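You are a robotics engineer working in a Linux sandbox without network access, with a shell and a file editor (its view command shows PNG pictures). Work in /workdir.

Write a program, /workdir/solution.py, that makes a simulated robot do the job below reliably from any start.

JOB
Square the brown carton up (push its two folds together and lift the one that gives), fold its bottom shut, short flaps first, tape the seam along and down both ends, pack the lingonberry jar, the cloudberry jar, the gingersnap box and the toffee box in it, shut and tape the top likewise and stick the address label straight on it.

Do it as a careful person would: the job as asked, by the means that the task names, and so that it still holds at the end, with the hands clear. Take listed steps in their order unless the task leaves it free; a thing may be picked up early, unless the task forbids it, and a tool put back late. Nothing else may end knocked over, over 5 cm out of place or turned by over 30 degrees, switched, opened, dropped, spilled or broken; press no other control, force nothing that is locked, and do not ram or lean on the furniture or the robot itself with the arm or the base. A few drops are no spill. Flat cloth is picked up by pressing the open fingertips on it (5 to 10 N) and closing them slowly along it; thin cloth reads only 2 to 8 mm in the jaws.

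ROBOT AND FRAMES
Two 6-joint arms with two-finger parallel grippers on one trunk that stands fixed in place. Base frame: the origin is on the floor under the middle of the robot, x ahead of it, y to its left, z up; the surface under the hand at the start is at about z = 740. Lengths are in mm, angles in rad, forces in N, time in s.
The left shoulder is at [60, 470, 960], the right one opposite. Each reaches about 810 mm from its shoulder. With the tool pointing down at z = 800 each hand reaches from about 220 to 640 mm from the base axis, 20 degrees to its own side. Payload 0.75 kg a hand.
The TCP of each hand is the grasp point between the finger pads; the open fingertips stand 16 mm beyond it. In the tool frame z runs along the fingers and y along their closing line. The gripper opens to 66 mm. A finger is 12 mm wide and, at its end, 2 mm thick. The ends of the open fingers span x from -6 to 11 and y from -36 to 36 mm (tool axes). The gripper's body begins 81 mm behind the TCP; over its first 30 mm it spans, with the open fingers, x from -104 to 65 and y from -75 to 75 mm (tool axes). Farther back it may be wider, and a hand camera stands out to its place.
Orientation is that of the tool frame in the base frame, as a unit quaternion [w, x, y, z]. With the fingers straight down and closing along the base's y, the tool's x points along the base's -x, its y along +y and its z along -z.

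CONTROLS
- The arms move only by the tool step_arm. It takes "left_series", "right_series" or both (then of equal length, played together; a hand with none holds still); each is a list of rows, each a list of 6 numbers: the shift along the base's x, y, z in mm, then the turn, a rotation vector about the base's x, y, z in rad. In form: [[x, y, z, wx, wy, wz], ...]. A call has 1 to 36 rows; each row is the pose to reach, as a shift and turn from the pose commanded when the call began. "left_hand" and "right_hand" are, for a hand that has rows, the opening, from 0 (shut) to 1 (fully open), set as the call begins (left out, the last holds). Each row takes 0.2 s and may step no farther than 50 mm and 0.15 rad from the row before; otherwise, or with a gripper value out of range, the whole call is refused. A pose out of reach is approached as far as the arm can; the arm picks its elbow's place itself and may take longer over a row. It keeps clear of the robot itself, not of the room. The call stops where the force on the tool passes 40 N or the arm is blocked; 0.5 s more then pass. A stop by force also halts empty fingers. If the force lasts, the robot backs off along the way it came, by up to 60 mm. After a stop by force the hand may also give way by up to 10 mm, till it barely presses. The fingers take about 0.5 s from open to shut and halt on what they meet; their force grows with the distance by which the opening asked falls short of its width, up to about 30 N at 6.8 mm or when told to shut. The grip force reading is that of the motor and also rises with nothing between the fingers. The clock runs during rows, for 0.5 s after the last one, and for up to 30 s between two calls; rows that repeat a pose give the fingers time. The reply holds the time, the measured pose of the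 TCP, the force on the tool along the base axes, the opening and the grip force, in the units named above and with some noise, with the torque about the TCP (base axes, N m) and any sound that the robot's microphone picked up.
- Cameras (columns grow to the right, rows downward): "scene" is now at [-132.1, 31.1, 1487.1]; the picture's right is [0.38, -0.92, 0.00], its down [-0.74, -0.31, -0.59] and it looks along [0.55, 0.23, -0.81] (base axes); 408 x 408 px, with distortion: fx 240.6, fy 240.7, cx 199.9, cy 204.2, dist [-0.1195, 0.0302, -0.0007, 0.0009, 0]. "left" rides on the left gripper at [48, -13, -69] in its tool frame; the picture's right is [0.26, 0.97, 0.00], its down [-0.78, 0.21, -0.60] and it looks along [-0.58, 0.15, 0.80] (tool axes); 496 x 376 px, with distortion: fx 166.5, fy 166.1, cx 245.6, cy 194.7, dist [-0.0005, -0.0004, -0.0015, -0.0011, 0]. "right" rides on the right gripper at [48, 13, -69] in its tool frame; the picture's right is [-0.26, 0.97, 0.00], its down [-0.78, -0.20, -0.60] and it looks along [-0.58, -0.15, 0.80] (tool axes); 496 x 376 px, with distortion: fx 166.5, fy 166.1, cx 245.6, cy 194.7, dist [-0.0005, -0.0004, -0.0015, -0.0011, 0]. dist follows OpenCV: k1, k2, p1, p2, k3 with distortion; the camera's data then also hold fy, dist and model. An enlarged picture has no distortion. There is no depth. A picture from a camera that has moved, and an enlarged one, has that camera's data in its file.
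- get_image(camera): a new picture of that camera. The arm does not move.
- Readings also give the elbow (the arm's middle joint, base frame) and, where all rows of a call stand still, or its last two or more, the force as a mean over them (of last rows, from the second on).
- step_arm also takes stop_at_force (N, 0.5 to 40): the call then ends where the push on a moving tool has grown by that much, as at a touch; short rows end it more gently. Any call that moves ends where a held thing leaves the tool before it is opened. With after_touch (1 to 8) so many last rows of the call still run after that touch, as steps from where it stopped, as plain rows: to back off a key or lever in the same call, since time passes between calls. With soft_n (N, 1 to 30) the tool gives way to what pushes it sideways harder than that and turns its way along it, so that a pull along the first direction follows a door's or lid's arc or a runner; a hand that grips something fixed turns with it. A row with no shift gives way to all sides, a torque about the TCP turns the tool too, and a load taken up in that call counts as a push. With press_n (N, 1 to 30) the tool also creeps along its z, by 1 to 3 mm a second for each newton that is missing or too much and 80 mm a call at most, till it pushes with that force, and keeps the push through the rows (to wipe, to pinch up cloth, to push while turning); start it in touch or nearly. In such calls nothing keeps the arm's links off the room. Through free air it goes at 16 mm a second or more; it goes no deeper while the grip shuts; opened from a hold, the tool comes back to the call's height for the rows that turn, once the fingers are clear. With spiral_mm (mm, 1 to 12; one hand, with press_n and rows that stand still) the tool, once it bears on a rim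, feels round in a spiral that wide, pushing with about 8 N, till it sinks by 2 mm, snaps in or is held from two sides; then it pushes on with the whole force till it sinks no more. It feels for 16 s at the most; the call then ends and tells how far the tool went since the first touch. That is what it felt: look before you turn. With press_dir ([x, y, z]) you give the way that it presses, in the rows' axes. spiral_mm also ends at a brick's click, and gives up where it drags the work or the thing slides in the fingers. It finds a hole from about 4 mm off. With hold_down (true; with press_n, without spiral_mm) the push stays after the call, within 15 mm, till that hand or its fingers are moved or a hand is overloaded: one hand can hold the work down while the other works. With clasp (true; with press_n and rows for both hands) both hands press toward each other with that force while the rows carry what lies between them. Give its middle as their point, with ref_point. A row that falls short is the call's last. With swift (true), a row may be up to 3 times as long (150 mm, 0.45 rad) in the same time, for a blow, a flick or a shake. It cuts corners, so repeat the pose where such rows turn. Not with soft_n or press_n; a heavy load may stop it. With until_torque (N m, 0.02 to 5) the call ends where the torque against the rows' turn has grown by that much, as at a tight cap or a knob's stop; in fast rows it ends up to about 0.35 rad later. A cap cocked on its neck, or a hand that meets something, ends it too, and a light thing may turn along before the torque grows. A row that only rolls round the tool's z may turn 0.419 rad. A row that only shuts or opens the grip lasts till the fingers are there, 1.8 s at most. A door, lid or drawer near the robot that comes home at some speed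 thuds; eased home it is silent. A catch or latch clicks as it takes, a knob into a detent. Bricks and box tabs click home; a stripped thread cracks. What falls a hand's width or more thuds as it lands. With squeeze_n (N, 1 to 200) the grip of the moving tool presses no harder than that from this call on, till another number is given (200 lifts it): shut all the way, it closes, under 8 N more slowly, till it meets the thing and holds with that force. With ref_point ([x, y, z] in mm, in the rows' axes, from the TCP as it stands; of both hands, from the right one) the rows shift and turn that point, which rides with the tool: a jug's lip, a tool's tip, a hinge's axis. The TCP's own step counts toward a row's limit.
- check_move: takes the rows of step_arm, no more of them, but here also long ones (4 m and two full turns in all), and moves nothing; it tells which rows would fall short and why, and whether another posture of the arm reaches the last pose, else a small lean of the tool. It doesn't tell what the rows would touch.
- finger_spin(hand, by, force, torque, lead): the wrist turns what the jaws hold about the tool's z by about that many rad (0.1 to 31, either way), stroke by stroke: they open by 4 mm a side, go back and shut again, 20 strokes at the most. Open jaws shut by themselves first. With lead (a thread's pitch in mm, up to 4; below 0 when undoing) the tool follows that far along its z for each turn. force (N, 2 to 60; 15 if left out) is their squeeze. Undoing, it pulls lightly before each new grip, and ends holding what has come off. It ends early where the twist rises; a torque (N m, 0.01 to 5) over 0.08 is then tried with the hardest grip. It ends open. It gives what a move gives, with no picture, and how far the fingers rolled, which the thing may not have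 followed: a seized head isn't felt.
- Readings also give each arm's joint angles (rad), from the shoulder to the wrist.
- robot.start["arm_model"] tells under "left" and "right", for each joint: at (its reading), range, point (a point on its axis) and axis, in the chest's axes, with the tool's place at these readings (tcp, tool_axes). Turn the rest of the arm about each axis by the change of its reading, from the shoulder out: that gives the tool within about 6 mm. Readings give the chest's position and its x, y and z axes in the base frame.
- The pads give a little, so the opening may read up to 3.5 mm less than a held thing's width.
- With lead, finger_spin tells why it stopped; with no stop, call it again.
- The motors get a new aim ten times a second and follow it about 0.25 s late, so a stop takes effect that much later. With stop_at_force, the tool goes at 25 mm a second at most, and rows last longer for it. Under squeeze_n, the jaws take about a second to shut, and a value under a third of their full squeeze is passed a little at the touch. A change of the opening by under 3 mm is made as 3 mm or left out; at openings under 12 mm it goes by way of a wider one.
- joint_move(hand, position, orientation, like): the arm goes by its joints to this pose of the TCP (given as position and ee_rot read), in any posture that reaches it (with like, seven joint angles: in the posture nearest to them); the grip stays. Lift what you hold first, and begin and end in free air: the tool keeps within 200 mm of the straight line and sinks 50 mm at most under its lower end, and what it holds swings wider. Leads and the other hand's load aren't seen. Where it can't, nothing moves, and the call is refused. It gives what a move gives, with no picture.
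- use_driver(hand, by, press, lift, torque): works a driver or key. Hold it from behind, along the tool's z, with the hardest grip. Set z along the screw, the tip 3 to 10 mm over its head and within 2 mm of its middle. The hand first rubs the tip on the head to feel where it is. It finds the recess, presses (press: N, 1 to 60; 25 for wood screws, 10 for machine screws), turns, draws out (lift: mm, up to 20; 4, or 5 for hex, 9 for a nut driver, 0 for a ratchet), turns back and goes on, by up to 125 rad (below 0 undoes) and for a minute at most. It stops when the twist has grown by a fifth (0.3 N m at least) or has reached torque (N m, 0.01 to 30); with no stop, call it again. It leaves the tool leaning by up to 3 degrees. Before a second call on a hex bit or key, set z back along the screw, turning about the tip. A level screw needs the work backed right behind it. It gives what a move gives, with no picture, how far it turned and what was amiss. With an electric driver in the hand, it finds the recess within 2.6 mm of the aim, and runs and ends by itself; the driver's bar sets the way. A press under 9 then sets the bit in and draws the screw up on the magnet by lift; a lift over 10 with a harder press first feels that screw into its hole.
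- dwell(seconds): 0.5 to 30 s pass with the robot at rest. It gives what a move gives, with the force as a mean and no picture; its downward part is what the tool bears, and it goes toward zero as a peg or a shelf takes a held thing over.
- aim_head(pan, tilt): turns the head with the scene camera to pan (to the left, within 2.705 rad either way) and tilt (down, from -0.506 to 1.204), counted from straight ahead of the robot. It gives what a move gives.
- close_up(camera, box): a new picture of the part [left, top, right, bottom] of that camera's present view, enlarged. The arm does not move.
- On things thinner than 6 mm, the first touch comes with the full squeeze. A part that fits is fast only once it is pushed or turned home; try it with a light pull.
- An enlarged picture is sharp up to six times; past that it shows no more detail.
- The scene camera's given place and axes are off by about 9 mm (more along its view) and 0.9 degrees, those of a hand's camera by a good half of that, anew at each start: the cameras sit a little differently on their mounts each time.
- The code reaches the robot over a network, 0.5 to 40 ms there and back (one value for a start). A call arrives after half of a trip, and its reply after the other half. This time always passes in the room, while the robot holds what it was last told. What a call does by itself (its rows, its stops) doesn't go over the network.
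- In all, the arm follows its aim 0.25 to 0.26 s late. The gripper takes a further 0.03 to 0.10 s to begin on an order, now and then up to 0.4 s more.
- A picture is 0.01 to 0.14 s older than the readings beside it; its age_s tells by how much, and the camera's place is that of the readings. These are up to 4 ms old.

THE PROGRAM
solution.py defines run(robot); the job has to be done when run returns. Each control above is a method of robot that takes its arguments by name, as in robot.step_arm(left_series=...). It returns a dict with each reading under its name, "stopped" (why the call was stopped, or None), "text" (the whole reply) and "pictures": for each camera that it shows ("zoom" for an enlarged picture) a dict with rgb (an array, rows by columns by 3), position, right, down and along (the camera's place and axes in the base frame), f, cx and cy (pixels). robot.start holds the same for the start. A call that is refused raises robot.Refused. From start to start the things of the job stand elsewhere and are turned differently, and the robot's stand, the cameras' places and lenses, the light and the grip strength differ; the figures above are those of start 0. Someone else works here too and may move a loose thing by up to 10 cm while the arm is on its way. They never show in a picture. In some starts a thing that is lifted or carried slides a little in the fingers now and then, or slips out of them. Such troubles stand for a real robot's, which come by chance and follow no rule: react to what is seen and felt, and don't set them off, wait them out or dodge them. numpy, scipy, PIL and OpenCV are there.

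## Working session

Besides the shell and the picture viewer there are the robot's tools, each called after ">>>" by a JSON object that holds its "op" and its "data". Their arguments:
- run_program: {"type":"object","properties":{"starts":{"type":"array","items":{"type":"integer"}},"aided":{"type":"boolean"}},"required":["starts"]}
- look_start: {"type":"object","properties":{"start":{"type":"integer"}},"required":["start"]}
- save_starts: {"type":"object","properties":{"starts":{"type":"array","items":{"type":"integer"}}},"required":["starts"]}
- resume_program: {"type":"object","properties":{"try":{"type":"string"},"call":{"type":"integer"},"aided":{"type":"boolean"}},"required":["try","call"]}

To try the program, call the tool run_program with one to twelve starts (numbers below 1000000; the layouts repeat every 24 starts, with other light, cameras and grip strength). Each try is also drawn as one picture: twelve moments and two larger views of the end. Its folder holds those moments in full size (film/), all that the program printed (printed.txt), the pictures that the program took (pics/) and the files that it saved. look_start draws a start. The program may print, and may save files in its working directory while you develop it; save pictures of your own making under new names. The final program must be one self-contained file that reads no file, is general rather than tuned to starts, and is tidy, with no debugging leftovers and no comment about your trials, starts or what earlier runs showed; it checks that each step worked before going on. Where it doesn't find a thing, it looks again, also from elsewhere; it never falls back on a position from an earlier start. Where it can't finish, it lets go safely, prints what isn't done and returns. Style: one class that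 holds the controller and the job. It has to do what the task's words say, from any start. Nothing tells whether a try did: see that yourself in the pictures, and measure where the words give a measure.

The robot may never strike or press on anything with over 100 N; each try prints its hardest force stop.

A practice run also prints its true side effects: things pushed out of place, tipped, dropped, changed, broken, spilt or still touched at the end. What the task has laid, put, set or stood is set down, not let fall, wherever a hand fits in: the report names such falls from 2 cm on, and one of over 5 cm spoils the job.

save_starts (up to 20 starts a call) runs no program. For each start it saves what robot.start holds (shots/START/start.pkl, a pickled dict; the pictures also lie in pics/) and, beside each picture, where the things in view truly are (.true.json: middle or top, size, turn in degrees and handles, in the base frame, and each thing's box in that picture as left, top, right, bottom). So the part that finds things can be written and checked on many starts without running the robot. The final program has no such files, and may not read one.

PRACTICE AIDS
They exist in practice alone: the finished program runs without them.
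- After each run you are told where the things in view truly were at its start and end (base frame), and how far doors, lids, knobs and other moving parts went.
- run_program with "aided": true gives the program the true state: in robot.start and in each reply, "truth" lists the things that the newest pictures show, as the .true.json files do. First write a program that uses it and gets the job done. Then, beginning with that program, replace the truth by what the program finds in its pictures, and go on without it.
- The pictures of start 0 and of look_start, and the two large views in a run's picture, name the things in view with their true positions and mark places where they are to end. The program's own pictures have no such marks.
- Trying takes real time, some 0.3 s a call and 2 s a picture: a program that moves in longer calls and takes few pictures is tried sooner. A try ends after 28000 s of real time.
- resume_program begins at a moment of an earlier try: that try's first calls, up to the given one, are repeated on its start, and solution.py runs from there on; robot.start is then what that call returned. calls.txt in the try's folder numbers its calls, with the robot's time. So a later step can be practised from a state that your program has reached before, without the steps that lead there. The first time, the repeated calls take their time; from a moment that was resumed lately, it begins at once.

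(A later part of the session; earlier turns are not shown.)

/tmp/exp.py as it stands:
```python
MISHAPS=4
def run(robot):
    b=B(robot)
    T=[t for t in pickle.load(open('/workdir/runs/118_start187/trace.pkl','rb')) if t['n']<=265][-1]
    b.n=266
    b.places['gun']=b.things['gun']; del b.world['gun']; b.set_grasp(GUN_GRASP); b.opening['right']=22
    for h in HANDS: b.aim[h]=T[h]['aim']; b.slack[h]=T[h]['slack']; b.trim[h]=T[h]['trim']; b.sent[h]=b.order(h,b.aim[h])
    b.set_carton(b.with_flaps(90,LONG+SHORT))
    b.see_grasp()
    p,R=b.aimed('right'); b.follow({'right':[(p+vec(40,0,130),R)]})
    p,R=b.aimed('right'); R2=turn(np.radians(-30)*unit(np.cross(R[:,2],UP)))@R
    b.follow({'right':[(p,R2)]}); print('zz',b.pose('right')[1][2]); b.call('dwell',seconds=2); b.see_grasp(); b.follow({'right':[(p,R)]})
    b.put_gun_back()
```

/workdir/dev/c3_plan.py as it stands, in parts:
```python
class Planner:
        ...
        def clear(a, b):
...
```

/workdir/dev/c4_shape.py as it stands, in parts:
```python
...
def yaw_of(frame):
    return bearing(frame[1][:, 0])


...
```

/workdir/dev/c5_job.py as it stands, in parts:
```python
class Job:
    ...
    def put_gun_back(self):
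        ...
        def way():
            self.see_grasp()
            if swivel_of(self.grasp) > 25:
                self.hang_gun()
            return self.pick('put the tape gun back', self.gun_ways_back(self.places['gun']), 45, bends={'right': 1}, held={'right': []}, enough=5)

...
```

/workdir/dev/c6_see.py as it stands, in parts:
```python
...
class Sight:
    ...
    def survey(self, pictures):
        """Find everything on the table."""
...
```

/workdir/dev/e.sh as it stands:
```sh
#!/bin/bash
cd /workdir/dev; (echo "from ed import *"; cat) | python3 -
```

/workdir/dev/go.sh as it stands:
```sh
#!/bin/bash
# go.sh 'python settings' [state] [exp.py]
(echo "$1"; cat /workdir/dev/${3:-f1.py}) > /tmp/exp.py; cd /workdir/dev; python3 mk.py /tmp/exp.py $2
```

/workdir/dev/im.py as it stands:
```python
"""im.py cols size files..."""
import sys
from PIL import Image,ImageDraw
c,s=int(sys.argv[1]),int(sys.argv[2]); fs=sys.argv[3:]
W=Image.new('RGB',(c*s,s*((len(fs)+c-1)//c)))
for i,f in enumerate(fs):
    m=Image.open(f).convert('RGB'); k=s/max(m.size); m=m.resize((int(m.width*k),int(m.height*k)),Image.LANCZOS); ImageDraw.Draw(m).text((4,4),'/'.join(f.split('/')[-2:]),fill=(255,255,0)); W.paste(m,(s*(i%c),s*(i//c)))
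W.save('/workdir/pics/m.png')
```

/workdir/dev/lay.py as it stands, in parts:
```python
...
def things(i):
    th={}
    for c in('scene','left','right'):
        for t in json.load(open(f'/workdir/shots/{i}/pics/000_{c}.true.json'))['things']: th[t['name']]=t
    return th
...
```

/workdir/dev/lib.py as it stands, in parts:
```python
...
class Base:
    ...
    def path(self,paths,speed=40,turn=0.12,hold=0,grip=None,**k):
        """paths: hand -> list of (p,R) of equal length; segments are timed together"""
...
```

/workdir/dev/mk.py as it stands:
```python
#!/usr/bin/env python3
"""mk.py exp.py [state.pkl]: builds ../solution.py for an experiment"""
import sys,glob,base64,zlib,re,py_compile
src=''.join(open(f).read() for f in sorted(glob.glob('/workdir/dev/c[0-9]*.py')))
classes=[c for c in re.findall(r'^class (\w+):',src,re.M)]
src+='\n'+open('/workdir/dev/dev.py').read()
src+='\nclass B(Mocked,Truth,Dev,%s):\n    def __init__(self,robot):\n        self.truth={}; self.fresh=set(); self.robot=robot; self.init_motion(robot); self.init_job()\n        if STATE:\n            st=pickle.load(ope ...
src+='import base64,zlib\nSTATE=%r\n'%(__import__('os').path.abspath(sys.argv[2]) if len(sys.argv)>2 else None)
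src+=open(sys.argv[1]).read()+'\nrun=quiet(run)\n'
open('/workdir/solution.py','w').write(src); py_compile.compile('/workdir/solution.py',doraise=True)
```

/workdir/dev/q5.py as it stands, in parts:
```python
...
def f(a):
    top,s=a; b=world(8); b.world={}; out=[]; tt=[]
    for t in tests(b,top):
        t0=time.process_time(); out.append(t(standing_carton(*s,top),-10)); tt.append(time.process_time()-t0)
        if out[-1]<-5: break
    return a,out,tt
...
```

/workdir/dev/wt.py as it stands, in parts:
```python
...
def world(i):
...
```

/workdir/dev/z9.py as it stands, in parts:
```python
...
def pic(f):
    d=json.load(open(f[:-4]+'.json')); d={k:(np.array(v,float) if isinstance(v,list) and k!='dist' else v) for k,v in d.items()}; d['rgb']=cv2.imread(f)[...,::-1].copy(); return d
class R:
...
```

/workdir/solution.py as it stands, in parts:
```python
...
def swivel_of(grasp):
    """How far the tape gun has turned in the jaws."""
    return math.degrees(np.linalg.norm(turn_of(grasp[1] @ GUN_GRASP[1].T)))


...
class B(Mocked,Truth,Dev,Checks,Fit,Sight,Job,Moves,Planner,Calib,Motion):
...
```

```bash
cd /workdir/dev; ./e.sh <<'EOF'
sub('c5_job.py',"if swivel_of(self.grasp) > 25:","if swivel_of(self.grasp) > 30:")
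EOF
cat final.py; python3 final.py && wc ../solution.py && grep -n "note" ../solution.py; head -30 ../solution.py; tail -12 ../solution.py
```

```text
#!/usr/bin/env python3
"""final.py [out]: merges the mixins into the one self-contained program"""
import sys,glob,re,py_compile
HEAD='''"""Square a carton up, tape its bottom, pack it, tape its top and label it, with a two-armed robot.

The program calibrates the arms and the cameras on the table's wood, and then, over and over, looks at the carton,
takes the step that it needs next and checks what came of it. Lengths are in mm. Joint angles and rotation vectors
are in rad, all other angles in degrees. A pose or frame is a pair (position, axes), and a box is (middle, axes, half size).
"""
'''
order=['c0','c1','c3','c4','c6','c7','c2','c8','c5']
top,body=[],[]
for k in order:
    src=open(glob.glob(f'/workdir/dev/{k}_*.py')[0]).read()
    src=re.sub(r'class Failed\(Exception\):\n.*\n\n\n','',src)
    src=re.sub(r'^ +self\.note(_\w+)?\(.*\n','',src,flags=re.M)
    parts=re.split(r'^class \w+:\n',src,flags=re.M)
    if parts[0].strip(): top.append(parts[0].strip('\n'))
    if len(parts)>1: body.append(parts[1].strip('\n'))
consts,methods=[],[]
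for b in body:
    m=re.search(r'^    (def |# ---|@static)',b,re.M)
    if m.start(): consts.append(b[:m.start()].strip('\n'))
    methods.append(b[m.start():])
text='\n\n'.join(methods)
m=re.search(r'    def init_job\(self\):\n((?:        .*\n)+)\n',text)
text=text.replace(m[0],'').replace('    def init_motion(self, robot):\n','    def __init__(self, robot):\n').replace('        for hand in HANDS:\n            self.restart(hand)\n',m[1]+'        for hand in HANDS:\n            self.restart(hand)\n',1)
out=HEAD+'\n\n\n'.join(top)+'\n\n\nclass CartonPacker:\n    """The controller and the job. A step that goes wrong raises RuntimeError."""\n\n'+'\n'.join(consts)+'\n\n'+text+'\n\n\ndef run(robot):\n    CartonPacker(robot).run()\n'
out=re.sub(r'\n{4,}','\n\n\n',out.replace('Failed','RuntimeError'))
name=sys.argv[1] if len(sys.argv)>1 else '/workdir/solution.py'
open(name,'w').write(out); py_compile.compile(name,doraise=True); print(out.count('\n'),'lines')
2662 lines
  2662  18253 149135 ../solution.py
"""Square a carton up, tape its bottom, pack it, tape its top and label it, with a two-armed robot.

The program calibrates the arms and the cameras on the table's wood, and then, over and over, looks at the carton,
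takes the step that it needs next and checks what came of it. Lengths are in mm. Joint angles and rotation vectors
are in rad, all other angles in degrees. A pose or frame is a pair (position, axes), and a box is (middle, axes, half size).
"""
import collections
import contextlib
import itertools
import math

import cv2
import numpy as np
from scipy.optimize import least_squares
from scipy.spatial.transform import Rotation

HANDS = ('left', 'right')
SIDE = {'left': -1, 'right': 1}
OTHER = {'left': 'right', 'right': 'left'}
TABLE = 740.0
ITEMS = ('gingersnap box', 'toffee box', 'lingonberry jar', 'cloudberry jar')
UP = np.array([0.0, 0.0, 1.0])
DOWN = np.diag([-1.0, 1.0, -1.0])
FLANGE = np.array([[0.0, 0.0, 1.0], [0.0, 1.0, 0.0], [-1.0, 0.0, 0.0]])
JOINT_RANGE = np.array([[-3.054, 3.054], [-1.815, 1.221], [0.035, 3.106],
                        [-3.054, 3.054], [-1.832, 2.199], [-3.054, 3.054]])
RIM = np.array([(x / 5, 0, z / 2) for x in range(-5, 6) for z in range(-2, 3) if abs(x) == 5 or abs(z) == 2])
TIP = 16.0                                  # fingertips beyond the TCP
TOE, HEEL = (-0.5, 0, TIP), (10.0, 0, TIP)  # the corners of their ends; the heel is on the camera's side

        try:
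            self.get_ready()
            self.do_job()
        except (RuntimeError, self.robot.Refused) as mishap:
            print(f'Giving up: {mishap}.')
            with contextlib.suppress(RuntimeError, self.robot.Refused):
                self.let_everything_go()
        print('Not done: ' + ', '.join(self.undone()) + '.' if self.undone() else 'The carton is packed, taped and labelled.')


def run(robot):
    CartonPacker(robot).run()
```

>>> {"op": "run_program", "data": {"starts": [184,174,187,170,197,201]}}

```text
start 184: the program ran to its end; ended at 201 s after 160 calls; force stops 0; side effects: none; picture: runs/121_start184/film.png
truly, at the start (base frame, mm): brown carton middle [347.0, -225.0, 742.0], turned -119.0 degrees; lingonberry jar middle [326.0, 111.0, 781.0], turned -89.0 degrees; brown carton inside top [308.0, -203.0, 813.0], turned -119.0 degrees; cloudberry jar middle [329.0, 1.0, 781.0], turned -89.0 degrees; gingersnap box middle [240.0, 109.0, 768.0], turned -89.0 degrees; toffee box middle [242.0, -1.0, 765.0], turned -89.0 degrees; address label middle [474.0, 16.0, 815.0], turned -78.0 degrees; brown carton left wall middle [362.0, -198.0, 748.0], turned to 2.0 degrees (shut 90.0, open 0.0); brown carton back wall middle [279.0, -347.0, 751.0], turned to 178.0 degrees (shut 90.0, open 0.0); brown carton left top flap middle [434.0, -238.0, 748.0], turned to 0.0 degrees (shut 90.0, open 0.0); brown carton front top flap middle [423.0, -266.0, 742.0], turned to 0.0 degrees (shut 90.0, open 0.0); brown carton back top flap middle [355.0, -389.0, 751.0], turned to 0.0 degrees (shut 90.0, open 0.0); brown carton left bottom flap middle [289.0, -158.0, 748.0], turned to 0.0 degrees (shut 90.0, open 0.0); brown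 carton front bottom flap middle [271.0, -183.0, 742.0], turned to 0.0 degrees (shut 90.0, open 0.0); brown carton back bottom flap middle [204.0, -305.0, 751.0], turned to 0.0 degrees (shut 90.0, open 0.0); preserve board middle [286.0, 55.0, 744.0], turned -89.0 degrees
truly, at the end (base frame, mm): brown carton middle [347.0, -225.0, 742.0], turned -119.0 degrees; lingonberry jar middle [326.0, 111.0, 781.0], turned -89.0 degrees; brown carton inside top [308.0, -203.0, 813.0], turned -119.0 degrees; cloudberry jar middle [329.0, 1.0, 781.0], turned -89.0 degrees; gingersnap box middle [240.0, 109.0, 768.0], turned -89.0 degrees; toffee box middle [242.0, -1.0, 765.0], turned -89.0 degrees; address label middle [474.0, 16.0, 815.0], turned -78.0 degrees; blue tape gun middle [370.0, -685.0, 769.0], turned 8.0 degrees; brown carton back top flap middle [355.0, -389.0, 751.0], turned to 0.0 degrees (shut 90.0, open 0.0); brown carton back wall middle [279.0, -347.0, 751.0], turned to 178.0 degrees (shut 90.0, open 0.0); brown carton back bottom flap middle [204.0, -305.0, 751.0], turned to 0.0 degrees (shut 90.0, open 0.0); brown carton front top flap middle [423.0, -266.0, 742.0], turned to 0.0 degrees (shut 90.0, open 0.0)
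truly, parts that move: brown carton left wall turns from 90 (shut) to 0 (open) degrees: 2 at the start, 2 to 2 on the way, 2 at the end; brown carton back wall turns from 90 (shut) to 0 (open) degrees: 178 at the start, 178 to 178 on the way, 178 at the end; brown carton left top flap turns from 90 (shut) to 0 (open) degrees: 0 at the start, 0 to 0 on the way, 0 at the end; brown carton front top flap turns from 90 (shut) to 0 (open) degrees: 0 at the start, 0 to 0 on the way, 0 at the end; brown carton back top flap turns from 90 (shut) to 0 (open) degrees: 0 at the start, 0 to 0 on the way, 0 at the end; brown carton left bottom flap turns from 90 (shut) to 0 (open) degrees: 0 at the start, 0 to 0 on the way, 0 at the end; brown carton front bottom flap turns from 90 (shut) to 0 (open) degrees: 0 at the start, 0 to 0 on the way, 0 at the end; brown carton back bottom flap turns from 90 (shut) to 0 (open) degrees: 0 at the start, 0 to 0 on the way, 0 at the end
Mishap: there is no room to square the carton up.
Mishap: there is no room to square the carton up.
Mishap: there is no room to square the carton up.
Mishap: there is no room to square the carton up.
Mishap: there is no room to square the carton up.
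Mishap: there is no room to square the carton up.
Mishap: there is no room to square the carton up.
Not done: square the carton up, shut and tape the bottom, pack the gingersnap box, pack the toffee box, pack the lingonberry jar, pack the cloudberry jar, shut and tape the top, stick the label on.

start 174: the program ran to its end; ended at 1136 s after 600 calls; force stops 0; side effects: none; picture: runs/121_start174/film.png
truly, at the start (base frame, mm): brown carton middle [388.0, -152.0, 742.0], turned -80.0 degrees; lingonberry jar middle [379.0, 193.0, 781.0], turned -87.0 degrees; brown carton inside top [344.0, -160.0, 813.0], turned -80.0 degrees; cloudberry jar middle [385.0, 83.0, 781.0], turned -87.0 degrees; gingersnap box middle [292.0, 188.0, 768.0], turned -87.0 degrees; toffee box middle [298.0, 78.0, 765.0], turned -87.0 degrees; address label middle [517.0, 141.0, 815.0], turned -111.0 degrees; brown carton back wall middle [413.0, -290.0, 751.0], turned to 178.0 degrees (shut 90.0, open 0.0); brown carton left wall middle [383.0, -123.0, 748.0], turned to 2.0 degrees (shut 90.0, open 0.0); brown carton left bottom flap middle [302.0, -137.0, 748.0], turned to 0.0 degrees (shut 90.0, open 0.0); brown carton back bottom flap middle [328.0, -305.0, 751.0], turned to 0.0 degrees (shut 90.0, open 0.0); brown carton front bottom flap middle [303.0, -168.0, 742.0], turned to 0.0 degrees (shut 90.0, open 0.0); brown carton left top flap middle [464.0, -108.0, 748.0], turned to 0.0 degrees (shut 90.0, open 0.0); brown carton back top flap middle [498.0, -274.0, 751.0], turned to 0.0 degrees (shut 90.0, open 0.0); brown carton front top flap middle [473.0, -137.0, 742.0], turned to 0.0 degrees (shut 90.0, open 0.0); preserve board middle [340.0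, 136.0, 744.0], turned -87.0 degrees
truly, at the end (base frame, mm): brown carton middle [413.0, -85.0, 792.0], turned -54.0 degrees; lingonberry jar middle [337.0, -143.0, 776.0], turned -52.0 degrees; address label middle [332.0, -143.0, 845.0], turned -145.0 degrees; blue tape gun middle [450.0, -544.0, 769.0], turned 10.0 degrees; brown carton right top flap middle [394.0, -184.0, 839.0], turned to 89.9 degrees (shut 90.0, open 0.0); brown carton back top flap middle [329.0, -153.0, 843.0], turned to 90.3 degrees (shut 90.0, open 0.0); brown carton right wall middle [416.0, -212.0, 792.0], turned to 87.5 degrees (shut 90.0, open 0.0)
truly, parts that move: brown carton back wall turns from 90 (shut) to 0 (open) degrees: 178 at the start, 45 to 178 on the way, 92.5 at the end; brown carton left wall turns from 90 (shut) to 0 (open) degrees: 2 at the start, 2 to 135.1 on the way, 87.5 at the end; brown carton left bottom flap turns from 90 (shut) to 0 (open) degrees: 0 at the start, -2.9 to 154.2 on the way, 89.7 at the end; brown carton back bottom flap turns from 90 (shut) to 0 (open) degrees: 0 at the start, -1.7 to 90.5 on the way, 90 at the end; brown carton front bottom flap turns from 90 (shut) to 0 (open) degrees: 0 at the start, -1 to 90.4 on the way, 90 at the end; brown carton left top flap turns from 90 (shut) to 0 (open) degrees: 0 at the start, 0 to 134.8 on the way, 89.9 at the end; brown carton back top flap turns from 90 (shut) to 0 (open) degrees: 0 at the start, -112.9 to 90.4 on the way, 90.3 at the end; brown carton front top flap turns from 90 (shut) to 0 (open) degrees: 0 at the start, -106.2 to 90.8 on the way, 90.2 at the end
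The carton is packed, taped and labelled.

start 187: the program ran to its end; ended at 1361 s after 732 calls; force stops 0; side effects: none; picture: runs/121_start187/film.png
truly, at the start (base frame, mm): brown carton middle [380.0, 26.0, 742.0], turned -79.0 degrees; lingonberry jar middle [319.0, 361.0, 781.0], turned -88.0 degrees; brown carton inside top [336.0, 17.0, 813.0], turned -79.0 degrees; cloudberry jar middle [322.0, 251.0, 781.0], turned -88.0 degrees; gingersnap box middle [232.0, 358.0, 768.0], turned -88.0 degrees; toffee box middle [235.0, 248.0, 765.0], turned -88.0 degrees; address label middle [467.0, 262.0, 815.0], turned -111.0 degrees; brown carton left bottom flap middle [293.0, 39.0, 748.0], turned to 0.0 degrees (shut 90.0, open 0.0); brown carton front bottom flap middle [295.0, 9.0, 742.0], turned to 0.0 degrees (shut 90.0, open 0.0); brown carton left wall middle [374.0, 55.0, 748.0], turned to 2.0 degrees (shut 90.0, open 0.0); brown carton back bottom flap middle [323.0, -128.0, 751.0], turned to 0.0 degrees (shut 90.0, open 0.0); brown carton back wall middle [407.0, -111.0, 751.0], turned to 178.0 degrees (shut 90.0, open 0.0); preserve board middle [278.0, 304.0, 744.0], turned -88.0 degrees; brown carton left top flap middle [455.0, 71.0, 748.0], turned to 0.0 degrees (shut 90.0, open 0.0); brown carton front top flap middle [465.0, 43.0, 742.0], turned to 0.0 degrees (shut 90.0, open 0.0); brown carton back top flap middle [492.0, -95.0, 751.0], turned to 0.0 degrees (shut 90.0, open 0.0)
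truly, at the end (base frame, mm): brown carton middle [394.0, -87.0, 792.0], turned -56.0 degrees; lingonberry jar middle [318.0, -145.0, 776.0], turned -103.0 degrees; address label middle [310.0, -141.0, 845.0], turned -146.0 degrees; blue tape gun middle [375.0, -435.0, 769.0], turned 10.0 degrees; preserve board middle [278.0, 304.0, 744.0], turned -88.0 degrees; brown carton right top flap middle [373.0, -185.0, 839.0], turned to 89.9 degrees (shut 90.0, open 0.0); brown carton right wall middle [394.0, -214.0, 792.0], turned to 87.2 degrees (shut 90.0, open 0.0); brown carton back top flap middle [309.0, -153.0, 843.0], turned to 90.3 degrees (shut 90.0, open 0.0); yellow t-shirt middle [607.0, -619.0, 781.0], its own corners (two of the hem, then the upper outer ends) [[611.0, -683.0, 745.0], [611.0, -630.0, 745.0], [710.0, -599.0, 745.0], [531.0, -676.0, 745.0]], the middle of its top edge [618.0, -554.0, 746.0], 18% lying open
truly, parts that move: brown carton left bottom flap turns from 90 (shut) to 0 (open) degrees: 0 at the start, 0 to 149.3 on the way, 89.7 at the end; brown carton front bottom flap turns from 90 (shut) to 0 (open) degrees: 0 at the start, -1.6 to 90.4 on the way, 90 at the end; brown carton left wall turns from 90 (shut) to 0 (open) degrees: 2 at the start, 2 to 135 on the way, 87.2 at the end; brown carton back bottom flap turns from 90 (shut) to 0 (open) degrees: 0 at the start, -1.5 to 90.5 on the way, 90 at the end; brown carton back wall turns from 90 (shut) to 0 (open) degrees: 178 at the start, 45 to 178 on the way, 92.8 at the end; brown carton left top flap turns from 90 (shut) to 0 (open) degrees: 0 at the start, -3.7 to 133.4 on the way, 89.9 at the end; brown carton front top flap turns from 90 (shut) to 0 (open) degrees: 0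 at the start, -102.1 to 90.7 on the way, 90.2 at the end; brown carton back top flap turns from 90 (shut) to 0 (open) degrees: 0 at the start, -113.9 to 90.4 on the way, 90.3 at the end
Mishap: the lingonberry jar has slipped out.
Mishap: the tape does not run.
The carton is packed, taped and labelled.

start 170: the program ran to its end; ended at 1208 s after 653 calls; force stops 0; side effects: none; picture: runs/121_start170/film.png
truly, at the start (base frame, mm): brown carton middle [416.0, -94.0, 742.0], turned -120.0 degrees; lingonberry jar middle [385.0, 278.0, 781.0], turned -94.0 degrees; brown carton inside top [377.0, -71.0, 813.0], turned -120.0 degrees; cloudberry jar middle [376.0, 168.0, 781.0], turned -94.0 degrees; gingersnap box middle [298.0, 285.0, 768.0], turned -94.0 degrees; toffee box middle [290.0, 175.0, 765.0], turned -94.0 degrees; address label middle [508.0, 156.0, 815.0], turned -106.0 degrees; preserve board middle [339.0, 227.0, 744.0], turned -94.0 degrees; brown carton left bottom flap middle [360.0, -26.0, 748.0], turned to 0.0 degrees (shut 90.0, open 0.0); brown carton front bottom flap middle [341.0, -50.0, 742.0], turned to 0.0 degrees (shut 90.0, open 0.0); brown carton back bottom flap middle [270.0, -171.0, 751.0], turned to 0.0 degrees (shut 90.0, open 0.0); label feeder middle [533.0, 149.0, 777.0], turned -106.0 degrees; brown carton left wall middle [431.0, -68.0, 748.0], turned to 2.0 degrees (shut 90.0, open 0.0); brown carton back wall middle [345.0, -215.0, 751.0], turned to 178.0 degrees (shut 90.0, open 0.0); brown carton left top flap middle [502.0, -110.0, 748.0], turned to 0.0 degrees (shut 90.0, open 0.0); brown carton front top flap middle [490.0, -138.0, 742.0], turned to 0.0 degrees (shut 90.0, open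 0.0)
truly, at the end (base frame, mm): brown carton middle [399.0, -93.0, 792.0], turned -55.0 degrees; cloudberry jar middle [312.0, -157.0, 776.0], turned -55.0 degrees; address label middle [317.0, -146.0, 845.0], turned -145.0 degrees; blue tape gun middle [415.0, -444.0, 769.0], turned 8.0 degrees; brown carton right top flap middle [378.0, -190.0, 839.0], turned to 89.9 degrees (shut 90.0, open 0.0); brown carton right wall middle [399.0, -219.0, 792.0], turned to 88.7 degrees (shut 90.0, open 0.0); brown carton back top flap middle [312.0, -158.0, 843.0], turned to 90.3 degrees (shut 90.0, open 0.0)
truly, parts that move: brown carton left bottom flap turns from 90 (shut) to 0 (open) degrees: 0 at the start, -3.1 to 150.3 on the way, 89.7 at the end; brown carton front bottom flap turns from 90 (shut) to 0 (open) degrees: 0 at the start, -0.9 to 90.6 on the way, 90 at the end; brown carton back bottom flap turns from 90 (shut) to 0 (open) degrees: 0 at the start, -1.7 to 90.6 on the way, 90 at the end; brown carton left wall turns from 90 (shut) to 0 (open) degrees: 2 at the start, 2 to 135.1 on the way, 88.7 at the end; brown carton back wall turns from 90 (shut) to 0 (open) degrees: 178 at the start, 45 to 178 on the way, 91.3 at the end; brown carton left top flap turns from 90 (shut) to 0 (open) degrees: 0 at the start, 0 to 134.1 on the way, 89.9 at the end; brown carton front top flap turns from 90 (shut) to 0 (open) degrees: 0 at the start, -105.1 to 91.1 on the way, 90.2 at the end; brown carton back top flap turns from 90 (shut) to 0 (open) degrees: 0 at the start, -113.5 to 90.6 on the way, 90.3 at the end
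Mishap: there is no room to tape the right end.
Mishap: the toffee box is no longer where it was seen.
The carton is packed, taped and labelled.

start 197: the program ran to its end; ended at 696 s after 469 calls; force stops 0; side effects: none; picture: runs/121_start197/film.png
truly, at the start (base frame, mm): brown carton middle [440.0, -160.0, 742.0], turned -99.0 degrees; lingonberry jar middle [428.0, 331.0, 781.0], turned -86.0 degrees; brown carton inside top [396.0, -153.0, 813.0], turned -99.0 degrees; cloudberry jar middle [435.0, 221.0, 781.0], turned -86.0 degrees; gingersnap box middle [342.0, 325.0, 768.0], turned -86.0 degrees; toffee box middle [349.0, 215.0, 765.0], turned -86.0 degrees; address label middle [534.0, 130.0, 815.0], turned -90.0 degrees; brown carton left bottom flap middle [363.0, -117.0, 748.0], turned to 0.0 degrees (shut 90.0, open 0.0); brown carton front bottom flap middle [355.0, -147.0, 742.0], turned to 0.0 degrees (shut 90.0, open 0.0); brown carton left wall middle [445.0, -130.0, 748.0], turned to 2.0 degrees (shut 90.0, open 0.0); brown carton left top flap middle [526.0, -142.0, 748.0], turned to 0.0 degrees (shut 90.0, open 0.0); brown carton back bottom flap middle [334.0, -285.0, 751.0], turned to 0.0 degrees (shut 90.0, open 0.0); brown carton front top flap middle [526.0, -173.0, 742.0], turned to 0.0 degrees (shut 90.0, open 0.0); brown carton back wall middle [419.0, -298.0, 751.0], turned to 178.0 degrees (shut 90.0, open 0.0); preserve board middle [390.0, 273.0, 744.0], turned -86.0 degrees; brown carton back top flap middle [505.0, -311.0, 751.0], turned to 0.0 degrees (shut 90.0, open 0.0)
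truly, at the end (base frame, mm): brown carton middle [466.0, 87.0, 879.0], turned -38.0 degrees; lingonberry jar middle [428.0, 331.0, 781.0], turned -86.0 degrees; brown carton inside top [455.0, 73.0, 797.0], turned -38.0 degrees; cloudberry jar middle [435.0, 221.0, 781.0], turned -86.0 degrees; gingersnap box middle [342.0, 325.0, 768.0], turned -86.0 degrees; toffee box middle [349.0, 215.0, 765.0], turned -86.0 degrees; address label middle [534.0, 130.0, 815.0], turned -90.0 degrees; preserve board middle [390.0, 273.0, 744.0], turned -86.0 degrees
truly, parts that move: brown carton left bottom flap turns from 90 (shut) to 0 (open) degrees: 0 at the start, -2.3 to 148.6 on the way, 90 at the end; brown carton front bottom flap turns from 90 (shut) to 0 (open) degrees: 0 at the start, -1.6 to 90.5 on the way, 90.3 at the end; brown carton left wall turns from 90 (shut) to 0 (open) degrees: 2 at the start, 2 to 135.1 on the way, 88.5 at the end; brown carton left top flap turns from 90 (shut) to 0 (open) degrees: 0 at the start, 0 to 0.1 on the way, 0.1 at the end; brown carton back bottom flap turns from 90 (shut) to 0 (open) degrees: 0 at the start, -1.8 to 90.7 on the way, 90.2 at the end; brown carton front top flap turns from 90 (shut) to 0 (open) degrees: 0 at the start, -2.2 to 2.1 on the way, 1.4 at the end; brown carton back wall turns from 90 (shut) to 0 (open) degrees: 178 at the start, 45 to 178 on the way, 91.5 at the end; brown carton back top flap turns from 90 (shut) to 0 (open) degrees: 0 at the start, 0 to 4.9 on the way, 1.1 at the end
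Mishap: the tape gun has slipped out.
Mishap: there is no room to stand the carton up.
Mishap: there is no room to stand the carton up.
Mishap: there is no room to stand the carton up.
Mishap: there is no room to stand the carton up.
Not done: pack the gingersnap box, pack the toffee box, pack the lingonberry jar, pack the cloudberry jar, shut and tape the top, stick the label on.

start 201: the program ran to its end; ended at 1170 s after 599 calls; force stops 0; side effects: none; picture: runs/121_start201/film.png
truly, at the start (base frame, mm): brown carton middle [360.0, -170.0, 742.0], turned -90.0 degrees; lingonberry jar middle [289.0, 81.0, 781.0], turned 88.0 degrees; brown carton inside top [315.0, -170.0, 813.0], turned -90.0 degrees; cloudberry jar middle [293.0, 191.0, 781.0], turned 88.0 degrees; gingersnap box middle [376.0, 78.0, 768.0], turned 88.0 degrees; toffee box middle [380.0, 188.0, 765.0], turned 88.0 degrees; address label middle [484.0, 130.0, 815.0], turned -90.0 degrees; brown carton left wall middle [360.0, -140.0, 748.0], turned to 2.0 degrees (shut 90.0, open 0.0); brown carton left top flap middle [442.0, -140.0, 748.0], turned to 0.0 degrees (shut 90.0, open 0.0); brown carton front top flap middle [446.0, -170.0, 742.0], turned to 0.0 degrees (shut 90.0, open 0.0); brown carton back wall middle [360.0, -310.0, 751.0], turned to 178.0 degrees (shut 90.0, open 0.0); brown carton left bottom flap middle [278.0, -140.0, 748.0], turned to 0.0 degrees (shut 90.0, open 0.0); brown carton front bottom flap middle [274.0, -170.0, 742.0], turned to 0.0 degrees (shut 90.0, open 0.0); preserve board middle [333.0, 135.0, 744.0], turned 88.0 degrees; brown carton back top flap middle [446.0, -310.0, 751.0], turned to 0.0 degrees (shut 90.0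, open 0.0); brown carton back bottom flap middle [274.0, -310.0, 751.0], turned to 0.0 degrees (shut 90.0, open 0.0)
truly, at the end (base frame, mm): brown carton middle [416.0, -83.0, 792.0], turned -53.0 degrees; lingonberry jar middle [338.0, -146.0, 776.0], turned 148.0 degrees; address label middle [335.0, -140.0, 845.0], turned -143.0 degrees; blue tape gun middle [377.0, -508.0, 769.0], turned 4.0 degrees; brown carton right top flap middle [399.0, -183.0, 839.0], turned to 89.9 degrees (shut 90.0, open 0.0); brown carton back top flap middle [333.0, -153.0, 843.0], turned to 90.2 degrees (shut 90.0, open 0.0); brown carton right wall middle [421.0, -211.0, 792.0], turned to 87.2 degrees (shut 90.0, open 0.0)
truly, parts that move: brown carton left wall turns from 90 (shut) to 0 (open) degrees: 2 at the start, 2 to 135.1 on the way, 87.2 at the end; brown carton left top flap turns from 90 (shut) to 0 (open) degrees: 0 at the start, 0 to 133.6 on the way, 89.9 at the end; brown carton front top flap turns from 90 (shut) to 0 (open) degrees: 0 at the start, -101 to 90.7 on the way, 90.2 at the end; brown carton back wall turns from 90 (shut) to 0 (open) degrees: 178 at the start, 45 to 178 on the way, 92.8 at the end; brown carton left bottom flap turns from 90 (shut) to 0 (open) degrees: 0 at the start, -1.1 to 149.5 on the way, 89.7 at the end; brown carton front bottom flap turns from 90 (shut) to 0 (open) degrees: 0 at the start, -3.2 to 90.4 on the way, 90 at the end; brown carton back top flap turns from 90 (shut) to 0 (open) degrees: 0 at the start, -112.9 to 90.3 on the way, 90.2 at the end; brown carton back bottom flap turns from 90 (shut) to 0 (open) degrees: 0 at the start, -1.7 to 90.4 on the way, 90 at the end
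The carton is packed, taped and labelled.
```

View /workdir/runs/121_start197/film.png

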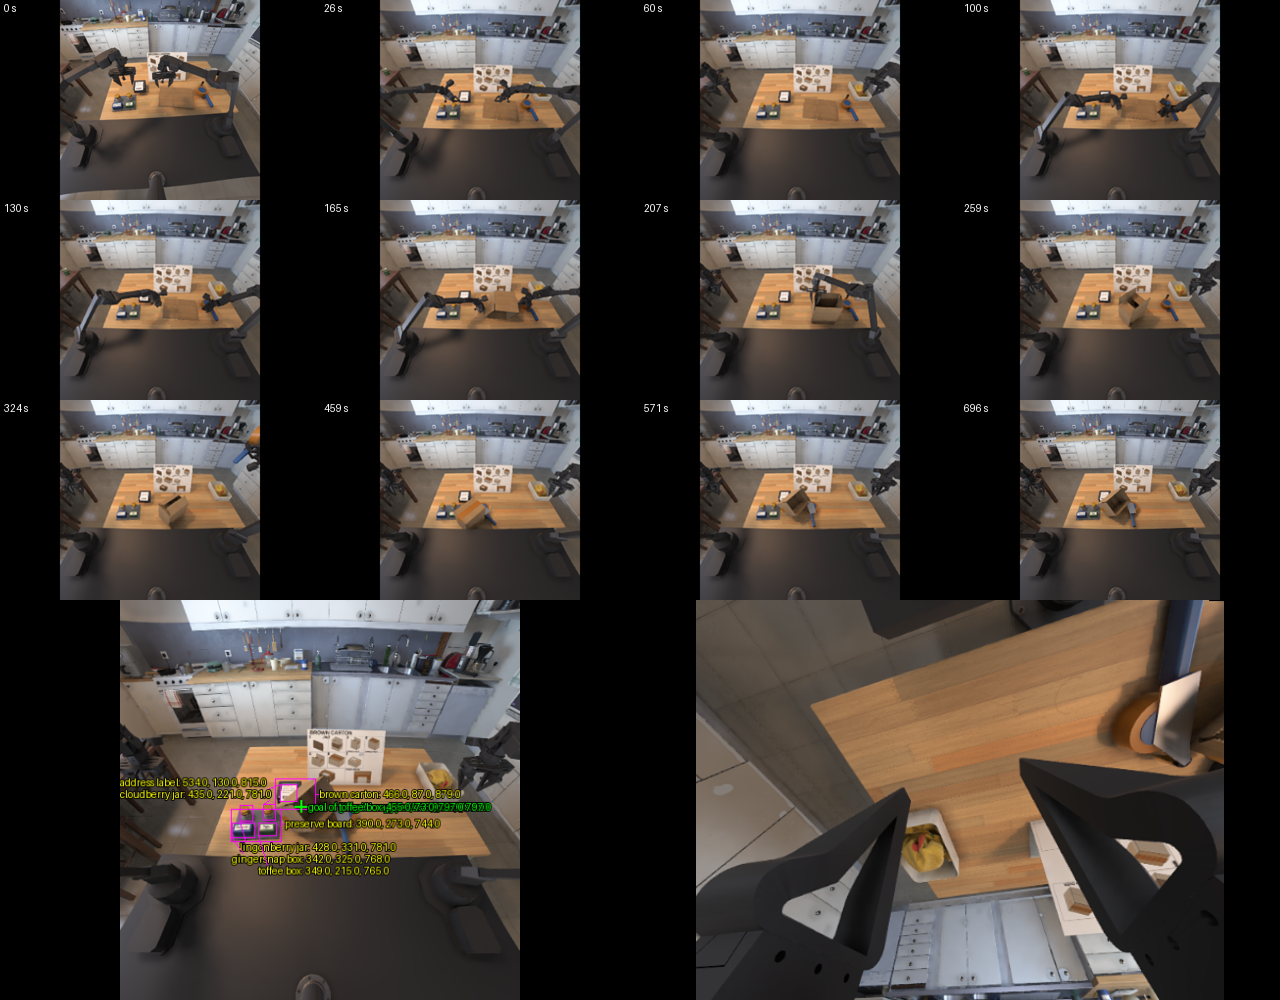

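```bash
cd /workdir/dev; ./go.sh 'MISHAPS=4'; cat > /tmp/t.py <<'EOF'
import sys; sys.path.insert(0,'/workdir/dev')
from z9 import *
D='/workdir/runs/121_start184'
F=sorted(f for f in glob.glob(D+'/pics/*.png') if not os.path.basename(f).startswith('000'))
Z=[f for f in F if 'zoom' in f]; print([f[-12:] for f in Z[:12]])
b=B(R()); b.truth={}; b.note=lambda n,s,f:print(n,round(s,2),f[0][:2].round(),round(yaw_of(f)),end='; '); b.overview=pic(F[0])
b.survey([pic(f) for f in Z[:4]]); print(b.world.get('gap'),np.exp(b.wood['scene'])); b.things.clear()
b.survey([pic(f) for f in Z[4:8]]); print(b.world.get('gap'))
EOF
python3 /tmp/t.py
```

```text
['004_zoom.png', '005_zoom.png', '006_zoom.png', '007_zoom.png', '046_zoom.png', '047_zoom.png', '048_zoom.png', '049_zoom.png', '059_zoom.png', '060_zoom.png', '061_zoom.png', '062_zoom.png']
carton 0.48 [335. 550.] -90; gun 0.69 [ 369. -691.] 7; label 0.59 [474.   7.] -78; leaflet 0.63 [ 613. -280.] -94; tub 0.37 [ 711. -440.] -24; gingersnap box 0.48 [240.  98.] -89; toffee box 0.58 [243. -11.] -88; lingonberry jar 0.81 [327. 100.] 0; cloudberry jar 0.69 [330.  -8.] 0; board 0.3 [304.  45.] -89; [(array([196.5,   0. , 371. ]), array([[1., 0., 0.],
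       [0., 1., 0.],
       [0., 0., 1.]]), array([196.5, 900. , 371. ]))] [213. 184. 143.]
carton 0.45 [363. 550.] -90; gun 0.67 [ 369. -690.] 8; label 0.58 [473.   7.] -78; leaflet 0.64 [ 612. -279.] -94; tub 0.37 [ 711. -440.] -24; gingersnap box 0.47 [240.  98.] -89; toffee box 0.58 [243. -11.] -88; lingonberry jar 0.81 [327. 100.] 0; cloudberry jar 0.69 [330.  -9.] 0; board 0.31 [304.  45.] -89; [(array([205.5,   0. , 371. ]), array([[1., 0., 0.],
       [0., 1., 0.],
       [0., 0., 1.]]), array([205.5, 900. , 371. ]))]
```

```bash
cd /workdir/runs/121_start197; awk '$2>318 && $2<470' calls.txt | awk '{printf "%s:%s:%s ",$1,$2,substr($4,1,5)}'; echo; ls pics/*.png | sed -n 52,75p | tr '\n' ' '; ls film
```

```text
184:323.8:step_ 185:327.5:step_ 186:329.0:joint 187:335.3:step_ 188:335.3:close 189:340.4:step_ 190:342.9:step_ 191:344.4:step_ 192:344.4:get_i 193:344.5:close 194:345.7:step_ 195:347.0:step_ 196:348.1:step_ 197:349.2:step_ 198:351.6:step_ 199:352.9:step_ 200:354.2:step_ 201:355.3:step_ 202:356.4:step_ 203:363.4:step_ 204:364.5:step_ 205:365.8:step_ 206:366.9:step_ 207:368.8:step_ 208:370.7:step_ 209:372.3:step_ 210:373.8:step_ 211:375.3:step_ 212:379.8:step_ 213:381.8:step_ 214:383.7:step_ 215:385.0:step_ 216:386.3:step_ 217:387.6:step_ 218:395.4:step_ 219:396.9:step_ 220:401.6:step_ 221:403.3:step_ 222:404.8:step_ 223:404.8:get_i 224:405.8:step_ 225:407.1:step_ 226:408.2:step_ 227:409.3:step_ 228:410.4:step_ 229:411.6:step_ 230:412.7:step_ 231:414.0:step_ 232:415.5:step_ 233:417.0:step_ 234:421.4:step_ 235:425.7:step_ 236:425.7:get_i 237:431.6:step_ 238:432.8:joint 239:440.6:step_ 240:444.6:step_ 241:446.6:step_ 242:447.7:step_ 243:449.0:step_ 244:450.1:step_ 245:451.6:step_ 246:452.7:step_ 247:454.2:step_ 248:459.4:step_ 249:460.9:step_ 250:460.9:close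 251:463.3:close 252:463.6:close 253:463.8:close 254:463.8:close 255:463.9:close 256:464.0:close 257:464.6:close 258:466.2:step_ 259:466.2:get_i 260:467.7:step_ 261:467.7:get_i 262:469.8:step_ 263:469.8:get_i 
pics/227_zoom.png pics/260_right.png pics/273_right.png pics/289_zoom.png pics/290_zoom.png pics/291_zoom.png pics/292_zoom.png pics/293_zoom.png pics/294_zoom.png pics/295_zoom.png pics/296_zoom.png pics/298_right.png pics/300_right.png pics/302_right.png pics/304_right.png pics/307_left.png pics/309_left.png pics/311_left.png pics/314_zoom.png pics/315_zoom.png pics/316_zoom.png pics/317_zoom.png pics/318_zoom.png pics/319_zoom.png 00_0s.png
01_26s.png
02_60s.png
03_100s.png
04_130s.png
05_165s.png
06_207s.png
07_259s.png
08_324s.png
09_459s.png
10_571s.png
11_696s.png
```

```bash
cd /workdir/dev; R=../runs/121_start197/pics; python3 im.py 4 400 $R/227_zoom.png $R/260_right.png $R/273_right.png $R/289_zoom.png $R/290_zoom.png $R/293_zoom.png $R/296_zoom.png $R/298_right.png; cat c8_look.py
```

```text
def sample(view, image, points):
    """What an image that belongs to a view holds at these points."""
    return cv2.remap(image, project(view, points[:, :3])[None].astype(np.float32), None, cv2.INTER_LINEAR)[0]


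def leaning(carton):
    """What may have become of a carton that was to be squared up."""
    return [changed(carton, lean=lean) for lean in (2, 20, 35, 50, 65, 88)]


def open_flaps(carton, flaps):
    """Of these upper flaps, the ones whose angles can be seen."""
    if carton['top'] is None or min(carton['upper']) > 75:
        return ()
    return [k for k in flaps if k in LONG or carton['upper'][0] <= 30]


class Checks:
    PINCH = GUN_PINCH[0], rx(90)        # the gun can slide and swivel in this plane between the jaws
    GUN_EDGES = np.concatenate([circle(40, 8.5, 24.5, 55, 60), circle(40, 8.5, 26, 37.5, 60), polyline((-153, -26, 15), (-153, -10, 15), step=2),
                                *[polyline((-45, y, 13), (-149, y, 13), step=9) for y in (-29, -7)]])

    # ------------------------------------------------------ looking and checking

    def look(self, point, width):
        return self.prepared(self.corrected('scene', self.zoom(point, width)))

    def look_by(self, hand):
        return self.prepared(self.corrected(hand, self.picture(hand)), hand if hand in self.wood else 'scene')

    def views_from_above(self, point):
        """Pictures from the hands: over a point, and then over the rest of the table."""
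        spots = sorted(itertools.product((430,), range(-600, 601, 240)), key=lambda s: abs(s[1] - point[1]))
        for x, y in [(np.clip(point[0], 300, 560), point[1]), *spots]:
            hand = 'left' if y > 0 else 'right'
            with contextlib.suppress(Failed):
                pose = vec(x, y, TABLE + 260), tool(bearing(vec(x, y, 0) - shoulder_of(hand)), 80)
                self.begin({hand: self.posture(hand, pose)}, 66)
                yield self.look_by(hand)

    def set_carton(self, carton):
        self.carton = carton
        self.world['carton'] = carton_boxes(carton)

    def set_grasp(self, grasp):
        self.grasp = grasp
        self.held['right'] = [] if grasp is None else placed(grasp, GUN)

    def see_carton(self, *others, flaps=()):
        """Find the carton, which is about as it is thought to be but for the flaps named, or else as in one of the other guesses."""
        guesses, screens, best = [self.carton, *others], self.screens(), (0.35, None)
        for width, reach, swing in ((450, 40, 12), (800, 170, 40), (1300, 400, 90)):
            view, found = self.look(guesses[0]['frame'][0], width), []
            for guess in guesses:
                found.append(self.fit_carton(view, guess, reach, swing, open_flaps(guess, flaps), screens))
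                if found[-1][0] > 0.5:
                    break
            score, carton = max(found, key=lambda f: f[0])
            moved_by = np.linalg.norm(carton['frame'][0] - guesses[0]['frame'][0])
            if width > 450 or moved_by > 70:
                score, carton = self.fit_carton(self.look(carton['frame'][0], 450), carton, 15, 5, open_flaps(carton, flaps), screens)
            self.note_carton(width, score, carton, found)
            if gaps(carton['frame'][0][None, None], self.obstacles('carton', 'board', 'gun', *ITEMS))[0] > 45:
                best = max(best, (score - 0.06 * (moved_by > 200), carton), key=lambda f: f[0])
            if best[0] > (0.45 if moved_by < 15 else 0.48):
                break
        if best[1] is None:
            raise Failed('the carton is not to be seen')
        self.set_carton(changed(best[1], lean=max(best[1]['lean'], 1.5)))

    def carton_fit(self, view, carton, reach, swing):
        """The score and floor frame of the carton, as far as the arms let it be seen; None if they hide it."""
        edges = carton_edges(carton)
        edges = edges[~hidden(view['position'], edges[:, :3], self.screens() + sheets(carton))]
        if len(edges) < 50:
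            return None
        return self.align([(view, (moved(relative(carton['floor'], (np.zeros(3), np.eye(3))), edges), {}))], carton['floor'], reach, swing)

    def confirm_carton(self):
        """With the hands near the carton, check that it still is where it was seen."""
        view = self.look(self.carton['frame'][0], 520)
        found = self.carton_fit(view, self.carton, 6, 2)
        self.note_confirm(view, found)
        if found and found[0] < 0.3 and self.carton_fit(view, self.carton, 110, 25)[0] > found[0] + 0.1:
            raise Failed('the carton has been moved')

    def has_opened(self):
        view = self.look(self.carton['frame'][0], 450)
        scores = [(self.carton_fit(view, changed(self.carton, lean=lean), (50, 15), 10) or (0,))[0] for lean in (30, 35, 40)]
        self.note_opened(view, scores)
        return max(scores) > 0.41

    def seek(self, view, name, frame, reach):
        """The score and frame of a thing near a frame; a jar isn't sought where the other one stands."""
        twin = self.things.get(ITEMS[5 - ITEMS.index(name)]) if 'jar' in name else None
        if twin:
            lid = project(view, moved(twin, circle(0, 0, 33, 25))[:, :3]).clip(-2000, 2000).astype(np.int32)
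            view = {**view, 'layers': {}, **{k: cv2.fillConvexPoly(view[k].copy(), lid, (0, 0, 0)) for k in ('colours', 'edges')}}
        return self.align([(view, marks_of(name))], frame, reach, 0 if 'jar' in name else min(90, 6 + reach / 3))

    def see(self, name):
        """Look for a thing where it was, then farther round, and then with the hands."""
        def views():
            for width, reach in ((260, 15), (600, 150), (1400, 600)):
                yield self.look(old[0], width + 2 * size), reach
            for view in self.views_from_above(old[0]):
                yield view, 220
            self.park(*HANDS)

        old = self.things.get(name) or (vec(450, 0, TABLE + THINGS[name][0]), rz(THINGS[name][1]))
        size = np.abs(marks_of(name)[0][:, :2]).max()
        for view, reach in views():
            middle = old[0] if reach != 220 else on_level(view, (view['cx'], view['cy']), old[0][2])[0]
            score, frame = self.seek(view, name, (middle, old[1]), reach)
            if name in ITEMS:
                level = TABLE + 8 * (gaps(vec(*frame[0][:2], TABLE + 4)[None, None], self.world['board'])[0] < 0)
                frame = on_level(view, project(view, frame[0]), level + SIZES[name][2] / 2)[0], frame[1]
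            if reach > 15:
                score, frame = self.seek(view if reach == 220 else self.look(frame[0], 260 + 2 * size), name, frame, 12)
            self.note_thing(name, 'see%d' % reach, view, score, frame)
            if score > (0.38 if reach == 15 and np.linalg.norm(frame[0] - old[0]) < 8 else 0.45):
                return self.set_thing(name, frame)
        raise Failed(f'the {name} is not to be seen')

    def confirm(self, name, hand=None, shift=0.0):
        """With a hand near a thing, check that it still is where it was seen; gives the small shift that is left."""
        old, score = self.things[name], 0.0
        if hand:
            view = self.look_by(hand)
            score, frame = self.seek(view, name, old, 10)
            self.note_thing(name, 'confirm', view, score, frame)
            if score > 0.4:
                return frame[0] - old[0]
        view = self.look(old[0], 400)
        there, elsewhere = (self.seek(view, name, old, reach)[0] for reach in (10, 120))
        if max(score, there) < 0.28 or elsewhere > max(0.4, there + 0.1):
            raise Failed(f'the {name} is no longer where it was seen')
        return shift

    def see_grasp(self, from_head=False):
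        """See how the tape gun lies in the hand."""
        if self.width('right') < HANDLE - 8:
            raise Failed('the tape gun has slipped out')
        gun, back = within(self.pose('right'), self.grasp), relative(self.PINCH, (np.zeros(3), np.eye(3)))
        view, edges = self.look_by('right'), moved(back, self.GUN_EDGES)
        points = moved(gun, self.GUN_EDGES)[:, :3]
        shown = (project(view, points).min(axis=1) > 5) & ((points - view['position']) @ view['along'] > 10)
        sights = [(view, (edges[shown], {}))] + ([(self.look(gun[0], 400), (edges, {}))] if from_head else [])
        for swing in (20, 50):
            score, frame = self.align(sights, within(gun, self.PINCH), (16, 10), swing)
            self.note_grasp(score, relative(self.pose('right'), within(frame, back)), view)
            if score > 0.38:
                return self.set_grasp(relative(self.pose('right'), within(frame, back)))
        return None

    def shows_tape(self, view, strip):
        """Whether the points of a strip, in the carton's floor frame, are yellower than the card on its two sides."""
        def hue(y):
            return sample(view, view['colours'], self.carton['floor'][0] + (np.array(strip) + vec(0, y, 0)) @ self.carton['floor'][1].T)[:, 2]

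        gains = np.max([hue(-6), hue(6)], axis=0) - np.median([hue(-52), hue(52)])
        self.note_tape(view, gains)
        return gains.min() > 0.17

    def is_taped(self):
        """Whether the tape lies along the seam and down both ends; the head can't see the right one."""
        top, floor = self.carton['top'], self.carton['floor']
        view = self.look(self.carton['frame'][0], 380)
        if not self.shows_tape(view, [(x, 0, top) for x in range(-90, 91, 20)]):
            return False
        self.set_carton(self.with_flaps(90, LONG + SHORT))
        left, right = ([(x, 0, top - z) for z in (12, 21, 30)] for x in (-END, END))
        if not self.shows_tape(view, left):
            return False
        ways = ((a, {'right': [within(floor, (vec(END + 130 * cos(a), 130 * sin(a), top + z), tool(a + 180, 62))) for z in (110, 100)]})
                for a in (-40, -25, -55, -10))
        self.begin(self.pick('look at the tape', ways, 66, carton_boxes(self.carton))[2], 66)
        view = self.look_by('right')
        self.park('right')
        return self.shows_tape(view, right) or self.tries['tape', top] > 1

    def is_packed(self, name, view):
        """Whether an item that was let go in the carton shows there, or else nowhere outside it."""
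        score = self.seek(view, name, self.things[name], 30)[0]
        self.note_packed(name, score)
        if score < 0.35:
            with contextlib.suppress(Failed):
                self.see(name)
        return (np.abs(relative(self.carton['floor'], self.things[name])[0][:2]) < (100, 70)).all()

    def feeder_is_bare(self):
        label = self.things['label']
        view = self.look(label[0], 300)
        white = sample(view, self.layer(view, 'white', 2), moved(label, rectangle(-34, -25, 34, 53, 0))).mean()
        self.note_feeder(view, white)
        return white < 0.45

    def see_label_slip(self, key):
        """How far the label's pinched end has shifted and turned in the left hand's fingers."""
        def edges(values):
            return moved(within(frame, (values[:3], rz(values[3]) @ rx(values[4]))), hanging_label(20 + values[5], 21 + values[6]))

        end = carrier(self.pose('left'), self.label_grasp(*key))
        view, values = self.look(end[0] + 40 * end[1][:, 0], 400), np.zeros(7)
        (_, frame), roll = max(((self.align([(view, (moved((np.zeros(3), rx(a)), hanging_label(20, 21)), {}))], end, 7, 22), a)
                                for a in (0, -6, 6, 12)), key=lambda found: found[0][0])
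        values[4] = roll
        for size in (1.0, 0.6):
            score, more = self.polish([(view, slice(None))], lambda v: edges(values + v), size * vec(3, 3, 1.5, 3, 4, 4, 5), 0.3)
            values = values + more
        slip = relative(end, within(frame, (values[:3], rz(values[3]))))
        self.note_slip(view, score, slip, values)
        return (slip[0][1], yaw_of(slip)) if score > 0.6 else (0.0, 0.0)

    def find_label(self):
        view = self.look(self.carton['frame'][0], 380)
        marks = rectangle(-57, -38, 57, 38, 0, 8), {'white': rectangle(-53, -34, 53, 34, 0, 20)}
        score, frame = self.align([(view, marks)], within(self.carton['floor'], (vec(0, LABEL_PLACE, UPRIGHT), np.eye(3))), 45, 30)
        self.note_label(view, score, frame)
        return score > 0.45

    def take_stock(self):
        """After a mishap: see where everything is now, and plan anew round what has moved."""
        before = {**self.things, 'carton': self.carton['floor']}
        top, others, flaps = self.carton['top'], self.aimed_at, ()
        if top is None and not self.taped:
            others = others + leaning(self.carton)
        elif top is not None and top not in self.taped:
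            others, flaps = others + [self.with_flaps(0, LONG), self.with_flaps(48, LONG), self.with_flaps(90, LONG + SHORT)], LONG + SHORT
        self.see_carton(*others, flaps=flaps)
        for name in ('gun', 'label', *self.unpacked()):
            with contextlib.suppress(Failed):
                self.see(name)
        if self.tries['tape', top] and top not in self.taped and self.carton['top'] == top and self.is_taped():
            self.taped.add(top)
        for name, frame in {**self.things, 'carton': self.carton['floor']}.items():
            if np.linalg.norm(frame[0] - before[name][0]) > 15:
                self.places = {k: v for k, v in self.places.items() if k == 'gun' or (k != 'flat' and name == 'carton')}
```

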